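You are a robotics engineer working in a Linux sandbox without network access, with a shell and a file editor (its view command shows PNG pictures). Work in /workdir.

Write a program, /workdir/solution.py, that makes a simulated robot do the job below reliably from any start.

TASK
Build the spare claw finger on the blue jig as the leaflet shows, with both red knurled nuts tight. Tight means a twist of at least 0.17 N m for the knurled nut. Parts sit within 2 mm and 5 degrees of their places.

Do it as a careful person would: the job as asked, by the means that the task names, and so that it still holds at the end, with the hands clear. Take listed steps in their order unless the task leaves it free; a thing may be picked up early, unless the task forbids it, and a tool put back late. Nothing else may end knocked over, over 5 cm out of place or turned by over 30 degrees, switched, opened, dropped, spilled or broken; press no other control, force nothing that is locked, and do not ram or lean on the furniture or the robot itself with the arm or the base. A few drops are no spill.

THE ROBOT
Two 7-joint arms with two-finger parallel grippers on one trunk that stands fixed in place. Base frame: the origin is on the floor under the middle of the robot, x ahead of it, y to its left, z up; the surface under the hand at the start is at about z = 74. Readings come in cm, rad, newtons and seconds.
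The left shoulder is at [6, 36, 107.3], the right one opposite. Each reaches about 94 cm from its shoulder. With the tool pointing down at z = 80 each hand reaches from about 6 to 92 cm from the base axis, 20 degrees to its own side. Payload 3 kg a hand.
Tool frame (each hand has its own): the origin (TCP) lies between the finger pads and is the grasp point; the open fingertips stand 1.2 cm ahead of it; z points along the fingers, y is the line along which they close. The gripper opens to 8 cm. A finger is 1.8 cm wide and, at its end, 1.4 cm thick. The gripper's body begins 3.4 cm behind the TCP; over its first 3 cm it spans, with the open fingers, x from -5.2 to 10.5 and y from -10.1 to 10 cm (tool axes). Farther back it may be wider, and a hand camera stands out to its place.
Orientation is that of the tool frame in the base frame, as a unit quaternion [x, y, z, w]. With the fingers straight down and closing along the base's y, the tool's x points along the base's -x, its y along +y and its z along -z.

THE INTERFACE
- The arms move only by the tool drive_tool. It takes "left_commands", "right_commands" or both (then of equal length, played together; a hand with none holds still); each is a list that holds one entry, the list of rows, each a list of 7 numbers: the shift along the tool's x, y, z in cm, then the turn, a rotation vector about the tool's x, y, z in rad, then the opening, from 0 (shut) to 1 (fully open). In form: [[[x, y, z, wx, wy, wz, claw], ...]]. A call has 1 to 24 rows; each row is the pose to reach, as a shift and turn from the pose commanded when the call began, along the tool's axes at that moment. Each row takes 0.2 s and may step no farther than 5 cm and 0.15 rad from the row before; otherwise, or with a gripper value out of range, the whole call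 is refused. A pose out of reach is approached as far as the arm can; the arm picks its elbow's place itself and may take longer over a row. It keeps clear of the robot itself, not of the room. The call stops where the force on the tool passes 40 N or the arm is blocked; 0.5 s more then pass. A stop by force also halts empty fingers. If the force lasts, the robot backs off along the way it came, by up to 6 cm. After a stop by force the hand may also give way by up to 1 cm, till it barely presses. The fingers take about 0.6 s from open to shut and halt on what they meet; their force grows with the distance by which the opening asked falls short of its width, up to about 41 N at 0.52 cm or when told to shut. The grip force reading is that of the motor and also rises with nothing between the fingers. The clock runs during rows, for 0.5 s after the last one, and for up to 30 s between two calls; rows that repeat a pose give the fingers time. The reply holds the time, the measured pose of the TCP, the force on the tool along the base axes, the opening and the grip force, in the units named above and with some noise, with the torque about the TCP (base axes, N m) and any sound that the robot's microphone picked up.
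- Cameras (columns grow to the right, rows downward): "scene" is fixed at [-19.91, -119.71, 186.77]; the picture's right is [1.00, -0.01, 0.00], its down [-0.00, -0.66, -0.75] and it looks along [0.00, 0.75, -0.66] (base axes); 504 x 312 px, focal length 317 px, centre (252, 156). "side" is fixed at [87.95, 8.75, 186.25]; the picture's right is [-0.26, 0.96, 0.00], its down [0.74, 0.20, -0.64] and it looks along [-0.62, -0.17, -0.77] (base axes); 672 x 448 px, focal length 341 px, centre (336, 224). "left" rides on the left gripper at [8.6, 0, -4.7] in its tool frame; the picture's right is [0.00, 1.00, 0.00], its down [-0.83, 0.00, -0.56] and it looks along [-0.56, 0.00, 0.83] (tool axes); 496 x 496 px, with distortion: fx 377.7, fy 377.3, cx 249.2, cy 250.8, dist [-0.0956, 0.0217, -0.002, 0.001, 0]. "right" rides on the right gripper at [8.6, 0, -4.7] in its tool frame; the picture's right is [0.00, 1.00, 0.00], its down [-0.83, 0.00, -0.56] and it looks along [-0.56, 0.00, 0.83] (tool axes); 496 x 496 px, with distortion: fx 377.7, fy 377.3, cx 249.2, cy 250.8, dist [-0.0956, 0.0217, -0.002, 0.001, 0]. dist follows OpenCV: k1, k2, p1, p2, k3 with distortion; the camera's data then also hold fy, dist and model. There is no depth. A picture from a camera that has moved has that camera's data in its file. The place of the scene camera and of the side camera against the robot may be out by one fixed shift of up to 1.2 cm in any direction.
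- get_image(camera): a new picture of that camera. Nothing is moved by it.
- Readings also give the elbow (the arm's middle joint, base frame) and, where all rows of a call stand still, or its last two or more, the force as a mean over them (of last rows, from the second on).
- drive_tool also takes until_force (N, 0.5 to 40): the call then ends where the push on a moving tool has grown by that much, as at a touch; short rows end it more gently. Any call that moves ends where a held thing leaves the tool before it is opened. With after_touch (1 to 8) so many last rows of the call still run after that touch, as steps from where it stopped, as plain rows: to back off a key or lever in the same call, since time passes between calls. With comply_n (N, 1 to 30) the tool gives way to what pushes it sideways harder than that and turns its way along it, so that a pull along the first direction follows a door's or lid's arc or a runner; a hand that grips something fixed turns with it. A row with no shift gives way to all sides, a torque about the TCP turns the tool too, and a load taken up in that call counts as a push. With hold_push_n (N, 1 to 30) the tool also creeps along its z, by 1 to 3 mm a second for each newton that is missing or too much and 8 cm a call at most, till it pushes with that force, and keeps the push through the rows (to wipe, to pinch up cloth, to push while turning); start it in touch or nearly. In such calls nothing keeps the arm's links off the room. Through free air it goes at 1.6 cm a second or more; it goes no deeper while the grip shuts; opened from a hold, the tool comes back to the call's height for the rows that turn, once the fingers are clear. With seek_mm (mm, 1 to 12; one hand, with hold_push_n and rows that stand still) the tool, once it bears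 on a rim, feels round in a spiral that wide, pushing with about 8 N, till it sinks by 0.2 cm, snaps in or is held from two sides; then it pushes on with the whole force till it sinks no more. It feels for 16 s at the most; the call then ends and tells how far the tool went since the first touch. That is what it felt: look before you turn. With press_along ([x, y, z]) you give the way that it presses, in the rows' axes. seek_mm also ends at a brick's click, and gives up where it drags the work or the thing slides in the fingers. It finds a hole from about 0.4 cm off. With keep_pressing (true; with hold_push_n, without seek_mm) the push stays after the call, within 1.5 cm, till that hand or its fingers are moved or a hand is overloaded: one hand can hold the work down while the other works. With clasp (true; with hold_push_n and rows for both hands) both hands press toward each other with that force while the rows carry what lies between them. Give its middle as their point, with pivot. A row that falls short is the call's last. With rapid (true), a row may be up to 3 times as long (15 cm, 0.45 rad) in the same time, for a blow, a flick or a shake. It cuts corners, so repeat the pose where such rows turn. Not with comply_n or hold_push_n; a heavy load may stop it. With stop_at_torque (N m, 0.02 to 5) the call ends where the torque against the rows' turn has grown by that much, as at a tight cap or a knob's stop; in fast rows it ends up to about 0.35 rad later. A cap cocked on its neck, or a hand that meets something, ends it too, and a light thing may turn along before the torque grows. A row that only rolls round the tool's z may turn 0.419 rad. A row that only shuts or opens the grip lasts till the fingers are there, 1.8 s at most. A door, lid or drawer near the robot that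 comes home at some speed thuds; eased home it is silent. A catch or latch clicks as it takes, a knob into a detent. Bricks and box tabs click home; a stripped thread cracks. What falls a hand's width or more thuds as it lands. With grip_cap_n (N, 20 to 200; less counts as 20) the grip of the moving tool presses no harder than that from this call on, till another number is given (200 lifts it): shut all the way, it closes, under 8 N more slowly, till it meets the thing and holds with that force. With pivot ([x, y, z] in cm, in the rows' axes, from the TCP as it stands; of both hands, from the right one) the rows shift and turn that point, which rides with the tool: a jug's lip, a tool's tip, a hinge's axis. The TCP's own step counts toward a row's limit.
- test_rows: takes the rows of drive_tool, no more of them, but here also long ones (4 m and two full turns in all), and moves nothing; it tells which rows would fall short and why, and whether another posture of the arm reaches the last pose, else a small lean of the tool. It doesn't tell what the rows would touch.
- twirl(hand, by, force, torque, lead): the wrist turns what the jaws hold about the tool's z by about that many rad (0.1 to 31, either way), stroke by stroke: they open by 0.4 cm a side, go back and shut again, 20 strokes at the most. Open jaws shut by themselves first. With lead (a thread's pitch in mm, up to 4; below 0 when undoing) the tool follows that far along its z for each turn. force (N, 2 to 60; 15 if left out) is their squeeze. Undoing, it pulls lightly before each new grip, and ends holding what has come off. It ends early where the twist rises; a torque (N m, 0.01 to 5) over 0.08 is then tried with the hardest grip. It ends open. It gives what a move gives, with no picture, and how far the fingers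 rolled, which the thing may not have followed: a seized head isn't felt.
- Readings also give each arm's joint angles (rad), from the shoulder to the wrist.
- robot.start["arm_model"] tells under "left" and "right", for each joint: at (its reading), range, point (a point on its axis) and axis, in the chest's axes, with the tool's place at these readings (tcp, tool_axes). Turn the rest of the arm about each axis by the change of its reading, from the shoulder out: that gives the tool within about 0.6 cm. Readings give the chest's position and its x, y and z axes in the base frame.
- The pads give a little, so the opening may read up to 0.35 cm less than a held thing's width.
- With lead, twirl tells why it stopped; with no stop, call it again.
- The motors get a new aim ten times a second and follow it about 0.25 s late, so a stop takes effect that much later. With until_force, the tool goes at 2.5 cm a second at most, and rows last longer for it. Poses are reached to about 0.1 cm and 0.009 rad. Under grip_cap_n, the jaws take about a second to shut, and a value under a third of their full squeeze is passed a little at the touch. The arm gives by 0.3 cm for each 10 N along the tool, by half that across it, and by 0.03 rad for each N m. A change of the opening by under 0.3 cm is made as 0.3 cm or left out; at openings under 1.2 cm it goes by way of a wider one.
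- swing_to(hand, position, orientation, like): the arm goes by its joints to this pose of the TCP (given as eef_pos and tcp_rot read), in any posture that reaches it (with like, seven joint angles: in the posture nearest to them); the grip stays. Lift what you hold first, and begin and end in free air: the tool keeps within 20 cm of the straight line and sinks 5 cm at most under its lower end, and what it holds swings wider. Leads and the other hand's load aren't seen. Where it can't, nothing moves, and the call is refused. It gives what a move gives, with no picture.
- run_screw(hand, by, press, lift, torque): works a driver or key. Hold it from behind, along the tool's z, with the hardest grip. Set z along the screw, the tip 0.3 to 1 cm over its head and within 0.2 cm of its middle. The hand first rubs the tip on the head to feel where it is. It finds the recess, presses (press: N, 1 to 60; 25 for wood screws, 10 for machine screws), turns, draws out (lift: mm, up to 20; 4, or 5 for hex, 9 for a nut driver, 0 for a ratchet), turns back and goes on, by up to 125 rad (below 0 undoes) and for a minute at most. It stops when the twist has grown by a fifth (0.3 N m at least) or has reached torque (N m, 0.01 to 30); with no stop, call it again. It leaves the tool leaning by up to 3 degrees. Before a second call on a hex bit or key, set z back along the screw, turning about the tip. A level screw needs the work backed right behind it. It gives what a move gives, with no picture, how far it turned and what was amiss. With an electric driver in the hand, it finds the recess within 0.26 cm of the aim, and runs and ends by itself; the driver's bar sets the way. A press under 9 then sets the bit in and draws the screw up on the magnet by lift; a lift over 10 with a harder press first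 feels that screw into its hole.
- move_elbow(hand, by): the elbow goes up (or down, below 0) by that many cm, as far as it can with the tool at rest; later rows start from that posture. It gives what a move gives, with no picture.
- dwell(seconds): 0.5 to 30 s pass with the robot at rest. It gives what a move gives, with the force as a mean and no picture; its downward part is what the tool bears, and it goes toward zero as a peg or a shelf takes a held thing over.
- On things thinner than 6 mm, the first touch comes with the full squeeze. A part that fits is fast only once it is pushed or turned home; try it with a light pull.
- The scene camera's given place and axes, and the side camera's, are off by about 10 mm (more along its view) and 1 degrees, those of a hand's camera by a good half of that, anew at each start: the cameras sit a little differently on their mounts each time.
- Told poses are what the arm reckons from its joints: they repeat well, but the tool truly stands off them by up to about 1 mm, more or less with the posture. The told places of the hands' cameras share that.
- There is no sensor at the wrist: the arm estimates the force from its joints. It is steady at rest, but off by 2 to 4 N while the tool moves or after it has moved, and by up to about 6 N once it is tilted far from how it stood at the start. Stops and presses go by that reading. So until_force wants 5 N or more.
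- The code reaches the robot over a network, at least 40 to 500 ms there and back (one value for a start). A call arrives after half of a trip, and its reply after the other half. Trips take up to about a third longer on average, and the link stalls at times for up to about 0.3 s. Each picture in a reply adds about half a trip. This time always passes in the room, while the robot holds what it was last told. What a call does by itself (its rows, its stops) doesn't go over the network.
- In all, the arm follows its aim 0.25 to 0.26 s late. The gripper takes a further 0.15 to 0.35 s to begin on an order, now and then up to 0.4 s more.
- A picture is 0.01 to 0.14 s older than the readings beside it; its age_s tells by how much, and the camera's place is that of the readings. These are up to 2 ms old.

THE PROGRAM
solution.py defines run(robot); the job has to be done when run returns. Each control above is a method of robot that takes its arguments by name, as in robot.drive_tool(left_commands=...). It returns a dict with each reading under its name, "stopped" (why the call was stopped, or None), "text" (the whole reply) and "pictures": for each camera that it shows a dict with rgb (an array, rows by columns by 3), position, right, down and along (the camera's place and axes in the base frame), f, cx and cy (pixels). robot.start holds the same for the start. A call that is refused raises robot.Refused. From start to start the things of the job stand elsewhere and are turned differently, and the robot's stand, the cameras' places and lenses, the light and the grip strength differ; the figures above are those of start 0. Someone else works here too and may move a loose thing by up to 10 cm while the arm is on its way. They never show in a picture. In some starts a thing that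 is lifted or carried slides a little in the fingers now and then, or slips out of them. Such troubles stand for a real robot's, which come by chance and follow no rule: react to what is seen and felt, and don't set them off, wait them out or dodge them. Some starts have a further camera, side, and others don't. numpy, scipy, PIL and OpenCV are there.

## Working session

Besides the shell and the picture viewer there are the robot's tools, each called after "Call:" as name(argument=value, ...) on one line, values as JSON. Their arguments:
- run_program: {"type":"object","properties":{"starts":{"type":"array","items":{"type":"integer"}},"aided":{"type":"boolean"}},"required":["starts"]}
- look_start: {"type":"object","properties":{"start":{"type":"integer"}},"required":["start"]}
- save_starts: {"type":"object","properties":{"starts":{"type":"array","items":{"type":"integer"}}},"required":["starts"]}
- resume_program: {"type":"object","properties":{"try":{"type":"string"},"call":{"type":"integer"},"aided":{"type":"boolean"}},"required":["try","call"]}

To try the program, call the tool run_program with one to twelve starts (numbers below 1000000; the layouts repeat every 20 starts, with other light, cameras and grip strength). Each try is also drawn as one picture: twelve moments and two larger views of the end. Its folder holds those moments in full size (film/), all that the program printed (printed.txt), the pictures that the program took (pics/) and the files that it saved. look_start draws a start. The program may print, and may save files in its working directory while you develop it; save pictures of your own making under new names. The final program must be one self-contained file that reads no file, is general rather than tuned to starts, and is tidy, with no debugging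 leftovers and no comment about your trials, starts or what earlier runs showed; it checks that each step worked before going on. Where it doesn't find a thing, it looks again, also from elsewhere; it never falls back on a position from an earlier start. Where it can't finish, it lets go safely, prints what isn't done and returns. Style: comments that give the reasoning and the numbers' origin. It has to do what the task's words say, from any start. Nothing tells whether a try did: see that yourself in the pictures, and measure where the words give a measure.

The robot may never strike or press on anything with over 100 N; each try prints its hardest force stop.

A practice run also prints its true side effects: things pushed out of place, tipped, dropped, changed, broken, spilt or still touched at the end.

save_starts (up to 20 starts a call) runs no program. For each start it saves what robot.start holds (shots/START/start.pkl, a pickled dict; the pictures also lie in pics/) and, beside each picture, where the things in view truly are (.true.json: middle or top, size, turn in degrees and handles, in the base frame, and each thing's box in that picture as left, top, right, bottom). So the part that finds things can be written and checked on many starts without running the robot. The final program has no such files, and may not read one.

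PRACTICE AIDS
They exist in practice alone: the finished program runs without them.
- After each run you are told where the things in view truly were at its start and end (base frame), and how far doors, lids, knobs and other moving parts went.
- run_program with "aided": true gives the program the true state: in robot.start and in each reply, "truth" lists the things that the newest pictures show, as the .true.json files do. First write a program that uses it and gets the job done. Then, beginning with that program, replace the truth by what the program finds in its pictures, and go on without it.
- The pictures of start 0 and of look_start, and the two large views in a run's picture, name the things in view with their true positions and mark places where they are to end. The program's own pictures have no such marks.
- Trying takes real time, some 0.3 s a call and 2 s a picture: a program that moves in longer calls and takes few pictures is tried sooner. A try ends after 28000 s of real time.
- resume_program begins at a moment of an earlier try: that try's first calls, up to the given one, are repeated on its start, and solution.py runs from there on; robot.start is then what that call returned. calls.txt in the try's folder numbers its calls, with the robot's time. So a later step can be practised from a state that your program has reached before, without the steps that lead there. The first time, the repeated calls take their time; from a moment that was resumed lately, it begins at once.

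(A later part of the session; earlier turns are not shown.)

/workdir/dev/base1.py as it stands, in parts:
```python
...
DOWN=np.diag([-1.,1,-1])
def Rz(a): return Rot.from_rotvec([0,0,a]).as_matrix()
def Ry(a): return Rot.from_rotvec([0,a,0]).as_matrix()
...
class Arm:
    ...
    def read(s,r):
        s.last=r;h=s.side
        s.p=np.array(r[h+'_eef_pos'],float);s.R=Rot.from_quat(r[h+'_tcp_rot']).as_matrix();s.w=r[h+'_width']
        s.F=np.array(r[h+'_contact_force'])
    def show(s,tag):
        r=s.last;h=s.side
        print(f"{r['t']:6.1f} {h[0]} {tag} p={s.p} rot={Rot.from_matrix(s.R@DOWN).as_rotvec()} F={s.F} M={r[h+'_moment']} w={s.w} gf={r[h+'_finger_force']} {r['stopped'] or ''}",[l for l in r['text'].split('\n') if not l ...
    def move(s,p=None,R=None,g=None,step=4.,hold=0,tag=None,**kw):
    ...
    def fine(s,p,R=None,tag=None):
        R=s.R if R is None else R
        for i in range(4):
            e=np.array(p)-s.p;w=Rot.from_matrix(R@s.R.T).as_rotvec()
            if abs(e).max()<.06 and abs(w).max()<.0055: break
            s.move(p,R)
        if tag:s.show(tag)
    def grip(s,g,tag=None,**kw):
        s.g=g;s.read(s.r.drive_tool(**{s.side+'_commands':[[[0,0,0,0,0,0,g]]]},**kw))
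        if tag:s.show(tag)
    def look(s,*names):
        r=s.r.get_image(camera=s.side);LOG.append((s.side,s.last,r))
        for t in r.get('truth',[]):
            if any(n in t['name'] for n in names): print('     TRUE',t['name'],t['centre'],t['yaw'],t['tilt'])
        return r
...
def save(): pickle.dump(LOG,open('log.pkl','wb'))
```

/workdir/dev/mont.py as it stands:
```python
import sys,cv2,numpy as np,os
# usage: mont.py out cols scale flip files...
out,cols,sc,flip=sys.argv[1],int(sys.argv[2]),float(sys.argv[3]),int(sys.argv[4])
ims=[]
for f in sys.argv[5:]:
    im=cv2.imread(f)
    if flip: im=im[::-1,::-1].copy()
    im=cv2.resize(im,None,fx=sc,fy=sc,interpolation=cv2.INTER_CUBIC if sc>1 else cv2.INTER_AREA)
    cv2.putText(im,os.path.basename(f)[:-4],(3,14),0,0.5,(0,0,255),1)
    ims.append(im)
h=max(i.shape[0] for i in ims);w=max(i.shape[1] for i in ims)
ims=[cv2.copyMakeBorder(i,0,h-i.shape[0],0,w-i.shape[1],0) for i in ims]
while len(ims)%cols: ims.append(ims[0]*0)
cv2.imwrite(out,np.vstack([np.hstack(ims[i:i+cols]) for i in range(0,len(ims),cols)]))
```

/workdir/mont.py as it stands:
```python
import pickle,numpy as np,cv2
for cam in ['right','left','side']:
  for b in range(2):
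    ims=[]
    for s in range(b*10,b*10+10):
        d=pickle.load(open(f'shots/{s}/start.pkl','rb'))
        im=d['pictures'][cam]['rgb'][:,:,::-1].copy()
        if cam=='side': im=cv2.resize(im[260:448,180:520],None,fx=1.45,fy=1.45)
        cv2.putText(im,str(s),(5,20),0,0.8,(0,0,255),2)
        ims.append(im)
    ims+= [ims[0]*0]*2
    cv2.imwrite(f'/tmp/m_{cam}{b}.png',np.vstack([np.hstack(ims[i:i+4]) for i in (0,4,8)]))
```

```bash
cd /workdir; cd runs/006_start16; cat printed.txt; cd pics;  python3 ../../../dev/mont.py /tmp/a.png 4 0.9 0 $(ls *.png | grep -v 000_)
```

```text
  10.3 r at p=[ 57.07 -22.09  78.61] rot=[-0.002 -0.002  0.364] F=[-0.2 -1.8  0.5] M=[0.12, -0.09, 0.17] w=2.03 gf=0.2  
     TRUE hex bolt [59.4, -14.6, 77.1] -118.0 0
     TRUE hex bolt [57.1, -22.1, 77.1] 171.0 0
     TRUE bolt board [50.5, -17.5, 75.1] -90.0 0
  11.6 r grip p=[ 57.09 -22.08  78.63] rot=[0.004 0.    0.37 ] F=[-0.7 -1.8  0.8] M=[0.21, 0.05, 0.24] w=0.49 gf=34.0  
     TRUE hex bolt [59.4, -14.6, 77.1] -117.0 0
     TRUE hex bolt [57.1, -22.0, 77.1] 171.0 0
     TRUE bolt board [50.5, -17.5, 75.1] -90.0 0
  19.8 r hover p=[54.45 12.72 80.29] rot=[ 0.    -0.004 -0.002] F=[ 0.4 -1.5  1.8] M=[0.06, 0.06, 0.22] w=0.49 gf=34.1  
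     TRUE hex bolt [54.4, 12.8, 78.8] 149.0 0
     TRUE bolt board [50.5, -17.5, 75.1] -90.0 0
  23.0 r down p=[54.53 12.68 79.48] rot=[ 0.    -0.004 -0.002] F=[ 1.4 -1.9  3.2] M=[-0.01, 0.04, 0.29] w=0.49 gf=34.1 stopped in row 12 (right hand): the force on the tool changed by as much as was asked; the commanded pose now lies on the row's line, as far along as the tool got ["stopped in row 12 (right hand): the force on the tool changed by as much as was asked; the commanded pose now lies on the row's line, as far along as the tool got"]
     TRUE hex bolt [54.5, 12.7, 78.0] 149.0 0
     TRUE bolt board [50.5, -17.5, 75.1] -90.0 0
  24.2 r dwell p=[54.53 12.68 79.49] rot=[ 0.    -0.004 -0.002] F=[ 1.2 -2.   3. ] M=[-0.01, 0.05, 0.29] w=0.49 gf=34.0  
  25.4 r open p=[54.49 12.72 79.49] rot=[ 0.    -0.004 -0.002] F=[ 0.7 -1.5  2.2] M=[0.1, 0.1, 0.21] w=1.97 gf=0.1  
     TRUE hex bolt [54.5, 12.7, 78.0] 149.0 0
     TRUE bolt board [50.5, -17.5, 75.1] -90.0 0
  32.5 r at p=[ 59.44 -14.63  78.61] rot=[ 0.    -0.004 -0.489] F=[-0.2 -0.8  0.9] M=[-0.13, 0.09, 0.24] w=1.97 gf=0.0  
     TRUE hex bolt [59.4, -14.6, 77.1] -117.0 0
     TRUE bolt board [50.5, -17.5, 75.1] -90.0 0
  33.7 r grip p=[ 59.43 -14.64  78.59] rot=[ 0.    -0.004 -0.489] F=[-0.3 -0.8  0.8] M=[-0.12, 0.08, 0.25] w=0.46 gf=34.3  
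     TRUE hex bolt [59.4, -14.6, 77.1] -117.0 0
     TRUE bolt board [50.5, -17.5, 75.1] -90.0 0
  38.0 r hover p=[54.34 -0.65 80.27] rot=[ 0.002  0.    -0.004] F=[-1.1 -0.6  0.8] M=[-0.02, -0.2, 0.15] w=0.46 gf=34.4  
     TRUE hex bolt [54.3, -0.6, 78.8] -90.0 0
     TRUE bolt board [50.5, -17.5, 75.1] -90.0 0
  41.1 r down p=[54.3  -0.65 79.48] rot=[ 0.002  0.    -0.004] F=[ 0.1 -0.6  2.1] M=[-0.14, 0.05, 0.13] w=0.46 gf=33.9 stopped in row 12 (right hand): the force on the tool changed by as much as was asked; the commanded pose now lies on the row's line, as far along as the tool got ["stopped in row 12 (right hand): the force on the tool changed by as much as was asked; the commanded pose now lies on the row's line, as far along as the tool got"]
     TRUE hex bolt [54.3, -0.6, 78.0] -90.0 0
     TRUE bolt board [50.5, -17.5, 75.1] -90.0 0
  42.2 r dwell p=[54.3  -0.65 79.48] rot=[ 0.002  0.    -0.004] F=[-0.2 -0.6  1.9] M=[-0.14, 0.06, 0.13] w=0.46 gf=33.9  
  43.4 r open p=[54.3  -0.65 79.48] rot=[ 0.002  0.    -0.004] F=[ 0.  -0.6  1.7] M=[-0.13, 0.06, 0.13] w=1.97 gf=0.1  
     TRUE hex bolt [54.3, -0.6, 78.0] -90.0 0
     TRUE bolt board [50.5, -17.5, 75.1] -90.0 0
     TRUE hex bolt [54.3, -0.6, 78.0] -90.0 0
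     TRUE bolt board [50.5, -17.5, 75.1] -90.0 0
     TRUE hex bolt [54.3, -0.6, 78.0] -90.0 0
     TRUE bolt board [50.5, -17.5, 75.1] -90.0 0
```

View /tmp/a.png

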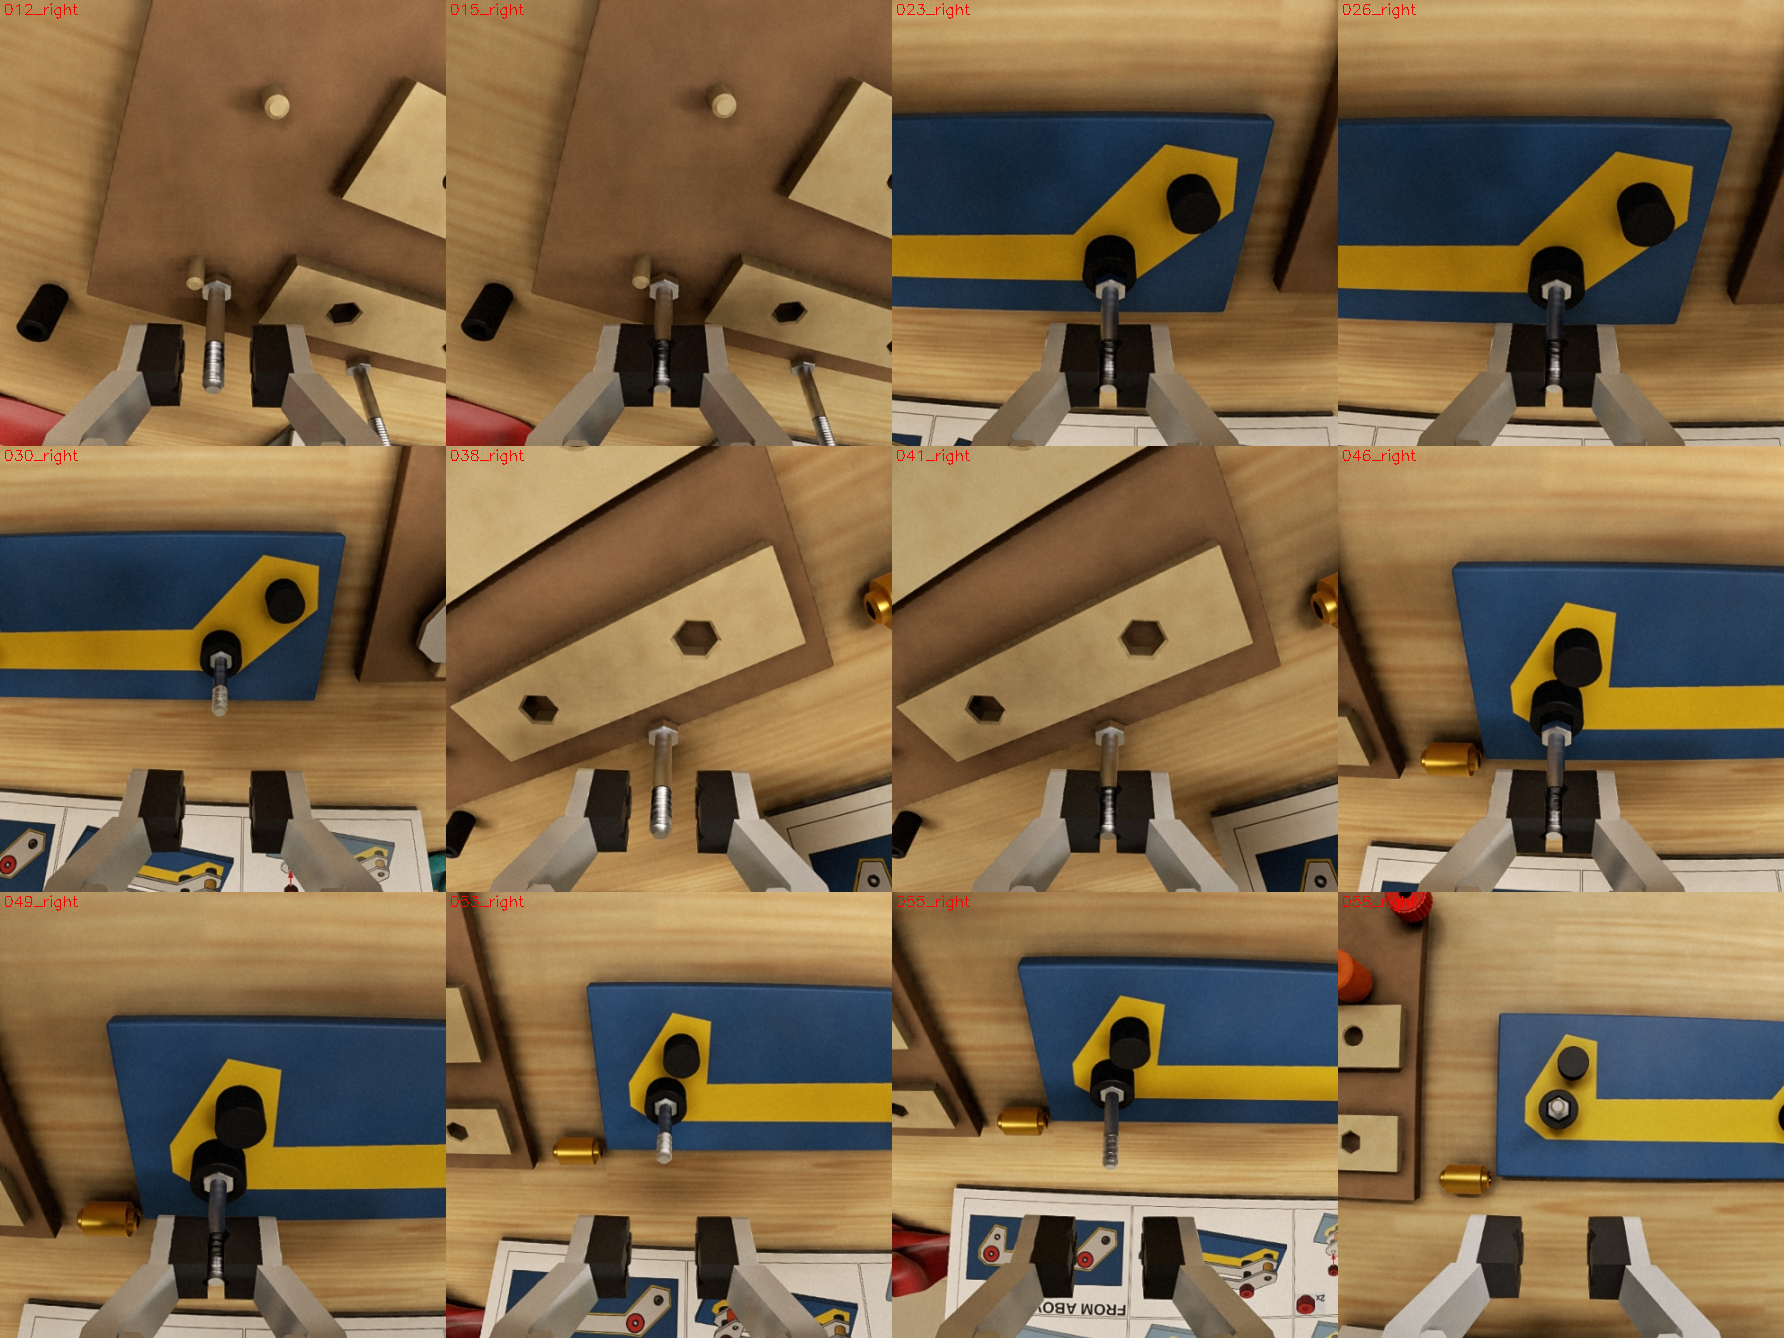

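```bash
cd /workdir; sed -i "s/{r\['stopped'\] or ''}\"/\"/; s/\[l for l in r\['text'\]/[l[:230].replace('the force on the tool changed by as much as was asked; the commanded pose now lies on the row\\\\'s line, as far along as the tool got','TOUCH') for l in r['text']/" dev/base1.py; cat dev/base1.py > solution.py; cat >> solution.py <<'E'
def run(robot):
    L=Arm(robot,'left');R=Arm(robot,'right')
    R.move([45,-25,95],DOWN)
    J=np.array([53.5,7,0]);G=np.array([1.26,-1.0,0])
    a=np.radians(2);P=np.array([51.4,31.4,0])+Rz(a)@(G-[-.5,.4,0])
    Rp=Rz(a-np.pi/2)@DOWN
    L.move(P+[0,0,84],Rp,g=.45);L.fine(P+[0,0,80],Rp);L.look('plate');L.fine(P+[0,0,76.75],Rp,'at');L.look('plate')
    L.grip(0,'grip');L.move(P+[0,0,84]);L.look('plate')
    Rp=Rz(-np.pi/2)@DOWN
    L.move(J+G+[0,0,84],Rp);L.fine(J+G+[0,0,80.8],Rp,'hover');L.look('plate','hex')
    L.move(L.p-[0,0,1.2],step=.1,until_force=6,tag='down');L.look('plate','hex')
    L.move(L.p-[0,0,3.2],step=.2,until_force=6,tag='down');L.look('plate','hex')
    L.grip(.45,'open');L.move(L.p+[0,0,9]);L.look('plate','hex')
    L.move([45,38,95],DOWN)
    for (x,y),S,off in (((61.3,-28),J+[1.0,5.7,0],[.1,0,0]),((45.3,-28.6),J+[.8,-7.6,0],[0,.15,0])):
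        R.move([x,y,84],DOWN,g=.35);R.fine([x,y,78.5],DOWN);R.fine([x,y,76.0],DOWN,'at');R.look('spacer')
        R.grip(0,'grip');R.move([x,y,85]);R.move(S+[0,0,85],DOWN);R.fine(S+off+[0,0,82.4],DOWN,'hover');R.look('spacer','hex')
        R.move(R.p-[0,0,1.2],step=.1,until_force=6,tag='down')
        R.move(R.p-[0,0,3.0],step=.2,until_force=6,tag='down');R.look('spacer','hex')
        R.grip(.35,'open');R.move(R.p+[0,0,6]);R.look('spacer','hex')
    x,y=47.5,-12.1;S=J+[-1.6,-6.9,0];off=[0,.12,0]
    R.move([x,y,84],DOWN,g=.45);R.fine([x,y,80],DOWN);R.fine([x,y,77.2],DOWN,'at');R.look('roller')
    R.grip(0,'grip');R.move([x,y,85]);R.move(S+[0,0,85],DOWN);R.fine(S+off+[0,0,79.3],DOWN,'hover');R.look('roller')
    R.move(R.p-[0,0,1.2],step=.1,until_force=6,tag='down');R.look('roller')
    R.grip(.45,'open');R.move(R.p+[0,0,6]);R.look('roller','plate')
    save()
E
```

```text
(no output)
```

Call:
resume_program(try="runs/006_start16", call=49, aided=true)

```text
start 16: the program ran to its end; ended at 141 s after 92 calls; force stops 1, the hardest at 40 N; side effects: none; picture: runs/007_start16/film.png
truly, at the start (base frame, cm): hex bolt middle [59.4, -14.6, 77.1], turned -118.0 degrees; finger plate middle [43.0, 31.2, 76.3], turned -88.0 degrees; black spacer middle [61.3, -28.0, 75.0], turned -94.0 degrees; hex bolt middle [57.1, -22.1, 77.1], turned 171.0 degrees; finger plate middle [51.4, 31.4, 76.3], turned -88.0 degrees; black spacer middle [45.3, -28.6, 75.0], turned -1.0 degrees; pivot bushing middle [58.2, -5.7, 74.8], turned -180.0 degrees; grip roller middle [47.5, -12.1, 76.4], turned 159.0 degrees; knurled nut middle [43.0, -8.9, 75.8], turned -166.0 degrees; knurled nut middle [43.5, -16.9, 75.8], turned -19.0 degrees; plate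 board middle [47.3, 30.9, 75.0], turned -88.0 degrees; finger jig middle [53.5, 7.0, 75.2], turned -90.0 degrees; bolt board middle [50.5, -17.5, 75.1], turned -90.0 degrees; claw finger leaflet middle [78.1, 7.1, 87.3], turned -93.0 degrees; team t-shirt middle [78.5, 45.8, 76.6], its own corners (two of the hem, then the upper outer ends) [[84.0, 48.1, 74.6], [81.4, 43.4, 74.2], [77.6, 49.2, 74.1], [78.7, 31.2, 74.7]], the middle of its top edge [74.5, 42.0, 74.2], 20% lying open
truly, at the end (base frame, cm): hex bolt middle [54.3, -0.6, 78.0], turned -90.0 degrees; finger plate middle [43.0, 31.2, 76.3], turned -88.0 degrees; black spacer middle [54.6, 12.7, 77.8], turned -93.0 degrees; hex bolt middle [54.5, 12.7, 78.0], turned 150.0 degrees; finger plate middle [53.0, 7.4, 76.6], turned -90.0 degrees; black spacer middle [54.3, -0.6, 77.8], turned -7.0 degrees; pivot bushing middle [58.2, -5.7, 74.8], turned -180.0 degrees; grip roller middle [51.9, 0.1, 78.1], turned 143.0 degrees; knurled nut middle [43.2, -9.4, 75.8], turned -165.0 degrees; knurled nut middle [43.8, -17.6, 75.8], turned -18.0 degrees; finger jig middle [53.5, 7.0, 75.2], turned -90.0 degrees; bolt board middle [50.8, -18.1, 75.1], turned -90.0 degrees; plate board middle [47.3, 30.9, 75.0], turned -88.0 degrees; claw finger leaflet middle [78.1, 7.1, 87.3], turned -93.0 degrees; folded team t-shirt middle [49.0, 62.7, 77.1], turned -89.0 degrees; folded team t-shirt middle [49.8, 63.2, 75.0], turned -91.0 degrees
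rdest at 40 N']
 116.9 r hover p=[54.29 -0.45 82.4 ] rot=[ 0.002 -0.002  0.004] F=[-0.8 -0.2  0.6] M=[0.02, -0.07, 0.14] w=1.22 gf=34.1  ['stops so far: 1, the hardest at 40 N']
     TRUE hex bolt [54.3, -0.6, 78.0] -90.0 0
     TRUE black spacer [54.6, 12.7, 77.8] -94.0 0
     TRUE hex bolt [54.6, 12.7, 78.0] 150.0 1
     TRUE black spacer [54.1, -0.4, 81.1] -1.0 1
 119.0 r down p=[54.44 -0.45 82.3 ] rot=[ 0.004  0.002 -0.002] F=[-0.2 -0.5  1.8] M=[-0.1, 0.13, 0.13] w=1.19 gf=34.2  ['stops so far: 1, the hardest at 40 N', 'stopped in row 7 (right hand): TOUCH']
 120.2 r down p=[54.4  -0.47 82.22] rot=[ 0.002  0.004 -0.002] F=[-0.1 -0.4  0.4] M=[-0.05, 0.01, 0.26] w=1.19 gf=34.4  ['stops so far: 1, the hardest at 40 N', 'stopped in row 4 (right hand): TOUCH']
     TRUE hex bolt [54.3, -0.6, 78.0] -90.0 1
     TRUE black spacer [54.6, 12.7, 77.8] -93.0 0
     TRUE hex bolt [54.5, 12.7, 78.0] 150.0 0
     TRUE black spacer [54.2, -0.5, 80.9] -1.0 1
 121.5 r open p=[54.4  -0.46 82.24] rot=[ 0.002  0.004 -0.002] F=[-0.1 -0.5  0.4] M=[-0.05, 0.0, 0.25] w=2.81 gf=0.1  ['stops so far: 1, the hardest at 40 N']
     TRUE hex bolt [54.3, -0.6, 78.0] -90.0 0
     TRUE black spacer [54.6, 12.7, 77.8] -93.0 0
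     TRUE hex bolt [54.5, 12.7, 78.0] 150.0 0
     TRUE black spacer [54.3, -0.6, 77.8] -7.0 0
 130.4 r at p=[ 47.49 -12.12  77.19] rot=[ 0.006 -0.002 -0.002] F=[-0.6 -0.3  1.6] M=[-0.09, 0.02, 0.22] w=3.6 gf=0.1  ['stops so far: 1, the hardest at 40 N']
     TRUE grip roller [47.2, -12.6, 76.4] 156.0 24
 131.5 r grip p=[ 47.46 -12.07  77.3 ] rot=[ 0.004 -0.008 -0.002] F=[-1.2 -0.2  4.4] M=[-0.05, -0.1, 0.26] w=2.12 gf=34.1  ['stops so far: 1, the hardest at 40 N']
 137.1 r hover p=[51.88  0.22 79.34] rot=[ 0.     0.002 -0.002] F=[ 0.7 -0.9  1.4] M=[0.06, -0.05, 0.11] w=2.12 gf=33.6  ['stops so far: 1, the hardest at 40 N']
     TRUE grip roller [51.8, 0.3, 78.5] 144.0 23
 139.0 r down p=[51.92  0.23 79.  ] rot=[ 0.     0.002 -0.002] F=[ 0.9 -1.4  2.4] M=[0.18, 0.01, 0.13] w=2.12 gf=34.1  ['stops so far: 1, the hardest at 40 N', 'stopped in row 6 (right hand): TOUCH']
     TRUE grip roller [51.8, 0.3, 78.1] 144.0 23
 140.1 r open p=[51.93  0.22 79.  ] rot=[ 0.     0.002 -0.002] F=[ 1.1 -1.1  2.2] M=[0.18, 0.0, 0.13] w=3.6 gf=0.1  ['stops so far: 1, the hardest at 40 N']
     TRUE finger plate [43.0, 31.2, 76.3] -88.0 0
     TRUE finger plate [53.0, 7.4, 76.6] -90.0 0
     TRUE grip roller [51.9, 0.1, 78.1] 143.0 23
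     TRUE plate board [47.3, 30.9, 75.0] -88.0 0
```

```bash
cd /workdir; cd runs/007_start16; sed 's/\[.stops so far[^]]*N.\]//' printed.txt | head -62 | cut -c1-220; cd pics;  python3 ../../../dev/mont.py /tmp/a.png 5 0.75 0 $(ls *.png | tail -20)
```

```text
     TRUE finger plate [43.0, 31.2, 76.3] -88.0 0
     TRUE finger plate [51.4, 31.4, 76.3] -88.0 0
     TRUE plate board [47.3, 30.9, 75.0] -88.0 0
  59.4 l at p=[53.26 30.06 76.7 ] rot=[-0.002  0.002 -1.537] F=[-1.5 -0.6  1.1] M=[0.14, 0.08, -0.02] w=3.6 gf=0.1  
     TRUE finger plate [43.0, 31.2, 76.3] -88.0 0
     TRUE finger plate [51.4, 31.4, 76.3] -88.0 0
     TRUE plate board [47.3, 30.9, 75.0] -88.0 0
  60.7 l grip p=[53.26 30.07 76.7 ] rot=[-0.002  0.    -1.528] F=[-0.6 -1.1  2. ] M=[0.39, 0.18, 0.02] w=1.8 gf=34.4  
     TRUE finger plate [43.0, 31.2, 76.3] -88.0 0
     TRUE finger plate [51.3, 31.4, 83.6] -88.0 0
     TRUE plate board [47.3, 30.9, 75.0] -88.0 0
  64.5 l hover p=[54.81  6.   80.81] rot=[ 0.004  0.002 -1.571] F=[-1.9  0.4 -0.1] M=[0.08, -0.14, 0.04] w=1.8 gf=34.2  
     TRUE hex bolt [54.3, -0.6, 78.0] -90.0 0
     TRUE finger plate [43.0, 31.2, 76.3] -88.0 0
     TRUE hex bolt [54.5, 12.7, 78.0] 149.0 0
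     TRUE finger plate [53.1, 7.5, 80.4] -91.0 0
     TRUE plate board [47.3, 30.9, 75.0] -88.0 0
  67.8 l down p=[54.76  6.1  79.62] rot=[ 0.002  0.    -1.568] F=[ 0.1 -1.2  0.5] M=[0.3, 0.1, 0.19] w=1.8 gf=33.7  
     TRUE hex bolt [54.3, -0.5, 78.0] -90.0 2
     TRUE finger plate [43.0, 31.2, 76.3] -88.0 0
     TRUE hex bolt [54.5, 12.7, 78.0] 149.0 2
     TRUE finger plate [53.0, 7.5, 79.2] -91.0 0
     TRUE plate board [47.3, 30.9, 75.0] -88.0 0
  71.9 l down p=[54.77  6.   76.98] rot=[ 0.002  0.    -1.568] F=[-1.  -0.3  0. ] M=[0.13, 0.07, 0.05] w=1.8 gf=34.2  ['stopped in row 17 (left hand): TOUCH']
     TRUE hex bolt [54.3, -0.6, 78.0] -90.0 0
     TRUE finger plate [43.0, 31.2, 76.3] -88.0 0
     TRUE hex bolt [54.6, 12.7, 78.0] 150.0 3
     TRUE finger plate [53.0, 7.4, 76.6] -91.0 0
     TRUE plate board [47.3, 30.9, 75.0] -88.0 0
  73.2 l open p=[54.77  6.   76.98] rot=[ 0.002  0.    -1.568] F=[-1.   0.   0.2] M=[0.1, 0.05, 0.01] w=3.6 gf=0.1  
     TRUE hex bolt [54.3, -0.6, 78.0] -90.0 0
     TRUE finger plate [43.0, 31.2, 76.3] -88.0 0
     TRUE hex bolt [54.5, 12.7, 78.0] 150.0 0
     TRUE finger plate [53.0, 7.4, 76.6] -90.0 0
     TRUE plate board [47.3, 30.9, 75.0] -88.0 0
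  85.6 r at p=[ 61.24 -28.03  76.05] rot=[ 0.006  0.002 -0.006] F=[ 0.  -1.1  1.5] M=[-0.08, 0.04, 0.17] w=2.78 gf=0.0  
     TRUE black spacer [61.3, -28.0, 75.0] -94.0 0
     TRUE black spacer [45.3, -28.6, 75.0] -1.0 0
  87.3 r grip p=[ 61.23 -28.02  76.05] rot=[-0.002 -0.004 -0.006] F=[-0.6 -1.2  1.4] M=[0.1, -0.09, 0.15] w=1.22 gf=33.9  
  92.2 r hover p=[54.58 12.68 82.44] rot=[0.002 0.002 0.   ] F=[0.2 0.3 1.9] M=[-0.23, -0.06, 0.23] w=1.22 gf=33.7  
     TRUE hex bolt [54.3, -0.6, 78.0] -90.0 0
     TRUE black spacer [54.6, 12.7, 81.4] -94.0 0
     TRUE hex bolt [54.5, 12.7, 78.0] 150.0 0
     TRUE black spacer [45.3, -28.6, 75.0] -1.0 0
  95.4 r down p=[54.58 12.69 81.18] rot=[0.002 0.002 0.   ] F=[0.2 0.2 2. ] M=[0.03, -0.04, 0.26] w=1.22 gf=34.3  
  99.1 r down p=[54.56 12.68 78.86] rot=[0.002 0.002 0.   ] F=[-0.6 -0.6  2.4] M=[0.03, 0.05, 0.21] w=1.22 gf=34.0  ['stopped in row 15 (right hand): TOUCH']
     TRUE hex bolt [54.3, -0.6, 78.0] -90.0 0
     TRUE black spacer [54.6, 12.7, 77.8] -94.0 0
     TRUE hex bolt [54.6, 12.7, 78.0] 150.0 1
     TRUE black spacer [45.3, -28.6, 75.0] -1.0 0
 100.2 r open p=[54.56 12.67 78.86] rot=[0.002 0.002 0.   ] F=[-0.3 -0.6  2.3] M=[0.04, 0.06, 0.21] w=2.81 gf=0.1  
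     TRUE hex bolt [54.3, -0.6, 78.0] -90.0 0
     TRUE black spacer [54.6, 12.7, 77.8] -94.0 0
     TRUE hex bolt [54.6, 12.7, 78.0] 150.0 1
     TRUE black spacer [45.3, -28.6, 75.0] -1.0 0
 110.7 r at p=[ 45.24 -28.6   76.3 ] rot=[ 0.002 -0.006  0.002] F=[-11.4  -3.4  28.5] M=[0.5, 0.27, 0.43] w=2.75 gf=0.0  
     TRUE black spacer [54.6, 12.7, 77.8] -94.0 0
     TRUE black spacer [45.3, -28.6, 75.0] -1.0 0
 112.0 r grip p=[ 45.6  -28.43  76.32] rot=[ 0.002 -0.008 -0.002] F=[-2.5  1.8 24.3] M=[0.13, 0.24, 0.35] w=1.22 gf=33.5  
 116.9 r hover p=[54.29 -0.45 82.4 ] rot=[ 0.002 -0.002  0.004] F=[-0.8 -0.2  0.6] M=[0.02, -0.07, 0.14] w=1.22 gf=34.1  
     TRUE hex bolt [54.3, -0.6, 78.0] -90.0 0
     TRUE black spacer [54.6, 12.7, 77.8] -94.0 0
```

View /tmp/a.png

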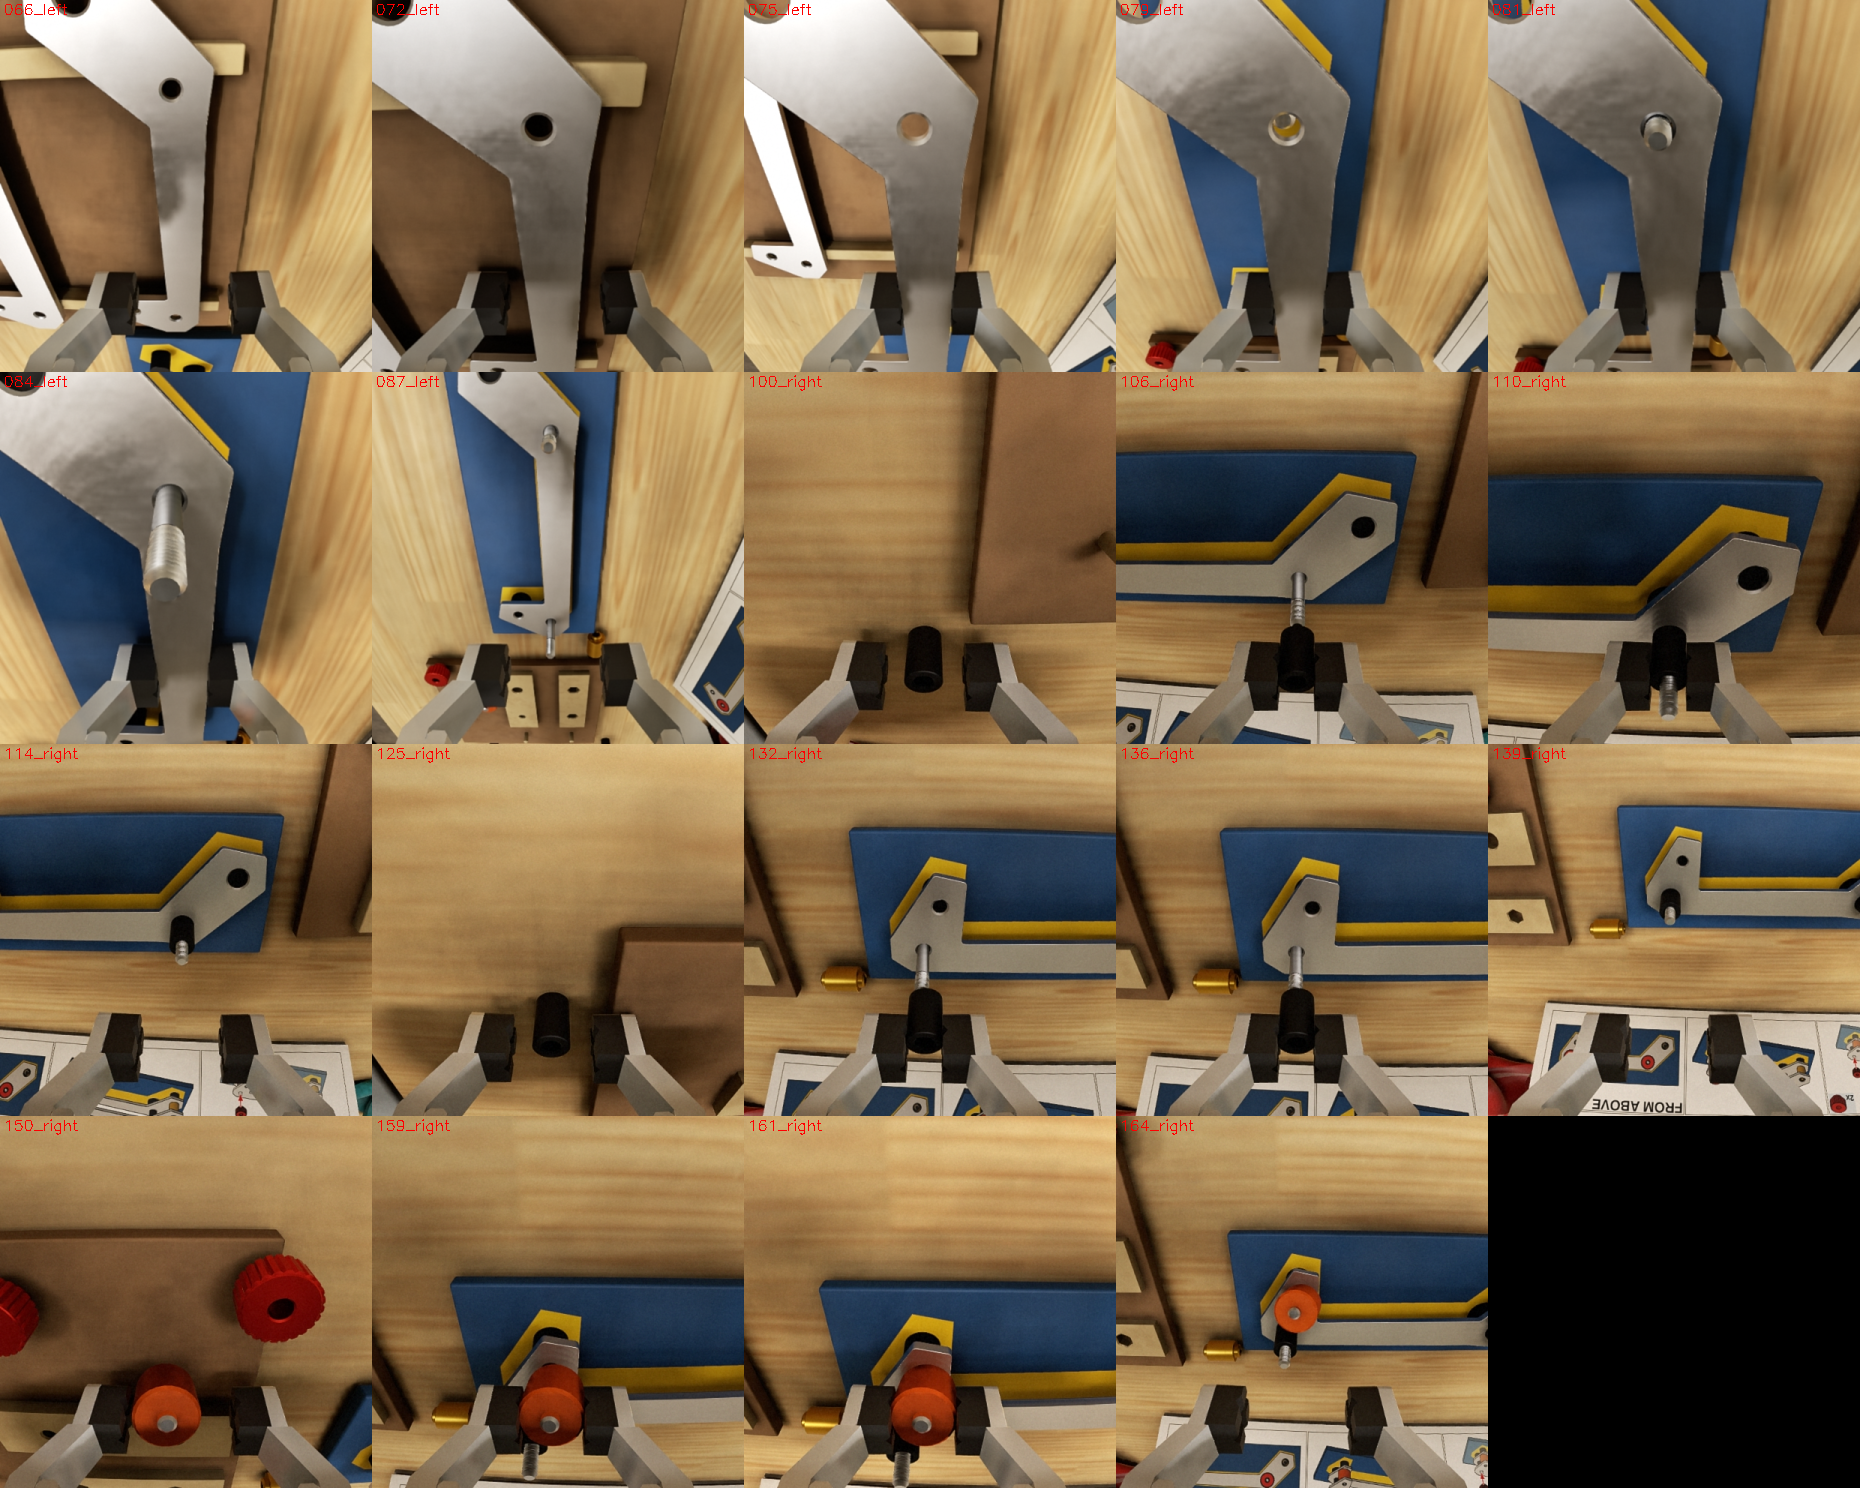

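```bash
cd /workdir; grep -n -E " (99|10[0-3])\.[0-9] s" runs/007_start16/calls.txt; sed -i "s/and 'joints allow' not in l/and 'joints allow' not in l and 'stops so far' not in l/" dev/base1.py; cat dev/base1.py > solution.py; cat >> solution.py <<'E'
def run(robot):
    L=Arm(robot,'left');R=Arm(robot,'right')
    J=np.array([53.5,7,0]);G=np.array([1.26,-1.0,0])
    Y=Rz(np.pi/2)@DOWN
    # bushing: lying along y; vertical pick, top end towards the box side (+y)
    B=np.array([58.2,-5.7,74.8])
    R.move([58,-5,86],Y,g=.33);p=B+[0,-1.1,.55];R.fine(p+[0,0,4],Y);R.look('bush')
    R.move(p,step=.3,until_force=6,tag='at');R.look('bush');R.grip(0,'grip');R.move(p+[0,0,10]);R.look('bush')
    H=np.array([45,3,86.]);RA=Rz(np.pi/2)@Ry(-np.pi/4)@DOWN;RB=Rz(-np.pi/2)@Ry(-np.pi/4)@DOWN
    R.move(H,RA);R.fine(H,RA,'H');print(R.last['right_joint angles']);R.look('bush')
    c=R.p+R.R@[-1.1,0,.55];u=-R.R[:,0]
    L.move([45,22,95],Rz(-np.pi/2)@DOWN,g=.33);L.move(c+u*8,RB);L.look('bush');L.fine(c+u*4,RB);L.look('bush')
    L.move(c+u*1.25,step=.3,until_force=6,tag='B at');print(L.last['left_joint angles']);L.look('bush');R.look()
    L.grip(0,'B grip');R.read(L.last);R.show('A');L.look('bush');R.grip(.35,'A open');L.look('bush')
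    R.move(R.p-R.R[:,2]*5);R.move([45,-25,95],DOWN);L.look('bush')
    S=J+[-1.8,8.5,0]
    L.move(S+[0,0,86],Rz(-np.pi/4)@DOWN);L.fine(S+[0,0,79.8],Rz(-np.pi/4)@DOWN,'hover');L.look('bush')
    L.move(L.p-[0,0,1.2],step=.1,until_force=6,tag='down');L.look('bush')
    L.grip(.35,'open');L.move(L.p+[0,0,6]);L.look('bush');L.move([45,38,95],DOWN)
    (x,y),S,off=(45.3,-28.6),J+[.8,-7.6,0],[0,.15,0]
    R.move([x,y,84],Y,g=.35);R.fine([x,y,78.5],Y);R.fine([x,y,76.2],Y,'at')
    R.grip(0,'grip');R.move([x,y,85]);R.move(S+[0,0,85],DOWN);R.fine(S+off+[0,0,82.6],DOWN,'hover');R.look('spacer','hex')
    R.move(R.p-[0,0,1.2],step=.1,until_force=6,tag='down')
    R.move(R.p-[0,0,3.0],step=.2,until_force=6,tag='down')
    R.grip(.35,'open');R.move(R.p+[0,0,6]);R.look('spacer','hex')
    x,y=47.5,-12.1;S=J+[-1.6,-6.9,0];off=[0,.12,0]
    R.move([x,y,84],DOWN,g=.45);R.fine([x,y,80],DOWN);R.fine([x,y,77.2],DOWN,'at')
    R.grip(0,'grip');R.move([x,y,85]);R.move(S+[0,0,85],DOWN);R.fine(S+off+[0,0,79.3],DOWN,'hover');R.look('roller')
    R.move(R.p-[0,0,1.2],step=.1,until_force=6,tag='down');R.look('roller')
    R.grip(.45,'open');R.move(R.p+[0,0,6]);R.look('roller');R.move([45,-25,95],DOWN)
    a=np.radians(2);P=np.array([43.0,31.2,0])+Rz(a)@(G-[-.5,.4,0])
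    Rp=Rz(a-np.pi/2)@DOWN
    L.move(P+[0,0,84],Rp,g=.45);L.fine(P+[0,0,80],Rp);L.fine(P+[0,0,76.75],Rp,'at')
    L.grip(0,'grip');L.move(P+[0,0,84])
    Rp=Rz(-np.pi/2)@DOWN
    L.move(J+G+[0,0,84],Rp);L.fine(J+G+[0,0,80.8],Rp,'hover');L.look('finger plate','hex')
    L.move(L.p-[0,0,1.8],step=.1,until_force=6,tag='down');L.look('finger plate','hex','roller','bush')
    L.grip(.45,'open');L.move(L.p+[0,0,9]);L.look('finger plate','hex','roller','bush')
    L.move([45,38,95],DOWN)
    x,y=43.0,-8.9;S=J+[1.0,5.7,0]
    R.move([x,y,84],DOWN,g=.45);R.fine([x,y,80],DOWN);R.fine([x,y,76.75],DOWN,'at');R.look('nut')
    R.grip(0,'grip');R.move([x,y,85]);R.move(S+[0,0,85],DOWN);R.fine(S+[0,0,82.1],DOWN,'hover');R.look('nut')
    R.move(R.p-[0,0,1.2],step=.1,until_force=6,tag='down');R.look('nut')
    save()
E
```

```text
92:92 99.1 s drive_tool
93:93 99.2 s get_image
94:94 100.2 s drive_tool
95:95 101.1 s drive_tool
96:96 101.2 s get_image
```

Call:
resume_program(try="runs/007_start16", call=96, aided=true)

```text
start 16: the program ran to its end; ended at 228 s after 116 calls; force stops 0; side effects: cf nut0 is still touched; picture: runs/008_start16/film.png
truly, at the start (base frame, cm): hex bolt middle [59.4, -14.6, 77.1], turned -118.0 degrees; finger plate middle [43.0, 31.2, 76.3], turned -88.0 degrees; black spacer middle [61.3, -28.0, 75.0], turned -94.0 degrees; hex bolt middle [57.1, -22.1, 77.1], turned 171.0 degrees; finger plate middle [51.4, 31.4, 76.3], turned -88.0 degrees; black spacer middle [45.3, -28.6, 75.0], turned -1.0 degrees; pivot bushing middle [58.2, -5.7, 74.8], turned -180.0 degrees; grip roller middle [47.5, -12.1, 76.4], turned 159.0 degrees; knurled nut middle [43.0, -8.9, 75.8], turned -166.0 degrees; knurled nut middle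 [43.5, -16.9, 75.8], turned -19.0 degrees; plate board middle [47.3, 30.9, 75.0], turned -88.0 degrees; finger jig middle [53.5, 7.0, 75.2], turned -90.0 degrees; bolt board middle [50.5, -17.5, 75.1], turned -90.0 degrees; claw finger leaflet middle [78.1, 7.1, 87.3], turned -93.0 degrees; team t-shirt middle [78.5, 45.8, 76.6], its own corners (two of the hem, then the upper outer ends) [[84.0, 48.1, 74.6], [81.4, 43.4, 74.2], [77.6, 49.2, 74.1], [78.7, 31.2, 74.7]], the middle of its top edge [74.5, 42.0, 74.2], 20% lying open
truly, at the end (base frame, cm): hex bolt middle [54.3, -0.6, 78.0], turned -90.0 degrees; finger plate middle [53.0, 7.4, 79.0], turned -90.0 degrees; black spacer middle [54.5, 12.7, 77.8], turned -93.0 degrees; hex bolt middle [54.5, 12.7, 78.0], turned 150.0 degrees; finger plate middle [53.0, 7.4, 76.6], turned -90.0 degrees; black spacer middle [54.3, -0.6, 77.8], turned -92.0 degrees; pivot bushing middle [51.7, 15.5, 77.8], turned -175.0 degrees; grip roller middle [51.9, 0.1, 77.8], turned 159.0 degrees; knurled nut middle [54.5, 12.8, 80.5], turned -166.0 degrees; knurled nut middle [43.5, -16.9, 75.8], turned -19.0 degrees; finger jig middle [53.5, 7.0, 75.2], turned -90.0 degrees; plate board middle [47.3, 30.9, 75.0], turned -88.0 degrees; claw finger leaflet middle [78.1, 7.1, 87.3], turned -93.0 degrees; folded team t-shirt middle [49.0, 62.7, 77.1], turned -89.0 degrees; bolt board middle [50.5, -17.5, 75.1], turned -90.0 degrees; folded team t-shirt middle [49.8, 63.2, 75.0], turned -91.0 degrees
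 0.04, 0.23] w=2.09 gf=33.8  ['stopped in row 9 (right hand): TOUCH']
     TRUE grip roller [51.8, 0.3, 78.1] 159.0 0
 187.4 r open p=[51.9   0.26 78.91] rot=[0.004 0.    0.   ] F=[ 0.2 -1.2  0.3] M=[-0.03, 0.04, 0.23] w=3.6 gf=0.0  
     TRUE grip roller [51.9, 0.1, 77.8] 159.0 0
 200.0 l at p=[44.78 29.81 76.72] rot=[ 0.007 -0.004 -1.54 ] F=[-0.6 -0.3  0.6] M=[0.26, 0.18, 0.09] w=3.6 gf=0.0  
 201.2 l grip p=[44.81 29.82 76.71] rot=[ 0.007 -0.004 -1.54 ] F=[-0.7  0.7  0.9] M=[0.17, 0.23, 0.15] w=1.8 gf=33.9  
 206.0 l hover p=[54.72  6.02 80.76] rot=[-0.     0.004 -1.574] F=[-0.9 -1.2  1.1] M=[0.32, -0.04, -0.02] w=1.8 gf=34.5  
     TRUE hex bolt [54.3, -0.6, 78.0] -90.0 0
     TRUE finger plate [53.0, 7.4, 80.4] -90.0 1
     TRUE hex bolt [54.5, 12.7, 78.0] 150.0 0
     TRUE finger plate [53.0, 7.4, 76.6] -90.0 0
 209.8 l down p=[54.8   6.03 79.43] rot=[-0.002  0.002 -1.574] F=[-0.5  0.5  1.4] M=[0.0, -0.05, -0.14] w=1.8 gf=34.1  ['stopped in row 15 (left hand): TOUCH']
     TRUE hex bolt [54.3, -0.6, 78.0] -90.0 0
     TRUE finger plate [53.0, 7.4, 79.0] -90.0 1
     TRUE hex bolt [54.5, 12.7, 78.0] 150.0 0
     TRUE finger plate [53.0, 7.4, 76.6] -90.0 0
     TRUE pivot bushing [51.8, 15.6, 77.8] -175.0 0
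     TRUE grip roller [51.9, 0.1, 77.8] 159.0 0
 211.1 l open p=[54.8   6.03 79.43] rot=[-0.002  0.002 -1.574] F=[-0.4  0.4  1.3] M=[0.05, -0.04, -0.16] w=3.6 gf=0.0  
     TRUE hex bolt [54.3, -0.6, 78.0] -90.0 0
     TRUE finger plate [53.0, 7.4, 79.0] -90.0 0
     TRUE hex bolt [54.5, 12.7, 78.0] 150.0 0
     TRUE finger plate [53.0, 7.4, 76.6] -90.0 0
     TRUE pivot bushing [51.7, 15.5, 77.8] -175.0 0
     TRUE grip roller [51.9, 0.1, 77.8] 159.0 0
 218.4 r at p=[42.95 -8.94 76.72] rot=[-0.002 -0.002  0.   ] F=[-0.9 -0.4  0.9] M=[0.0, -0.05, 0.19] w=3.6 gf=0.1  
     TRUE knurled nut [43.0, -8.9, 75.8] -166.0 0
     TRUE knurled nut [43.5, -16.9, 75.8] -19.0 0
 219.7 r grip p=[42.94 -8.92 76.73] rot=[-0.002 -0.002  0.   ] F=[-0.9  0.   0.9] M=[-0.08, -0.09, 0.17] w=2.2 gf=33.7  
 224.4 r hover p=[54.54 12.68 82.15] rot=[0.    0.002 0.   ] F=[0.  0.  1.3] M=[-0.06, -0.11, 0.23] w=2.2 gf=34.0  
     TRUE knurled nut [54.6, 12.7, 81.3] -166.0 1
     TRUE knurled nut [43.5, -16.9, 75.8] -19.0 0
 227.7 r down p=[54.46 12.74 81.34] rot=[0.    0.002 0.   ] F=[ 0.5 -0.2  2.2] M=[0.04, -0.03, 0.16] w=2.2 gf=33.9  ['stopped in row 13 (right hand): TOUCH']
     TRUE knurled nut [54.5, 12.8, 80.5] -166.0 1
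     TRUE knurled nut [43.5, -16.9, 75.8] -19.0 0
```

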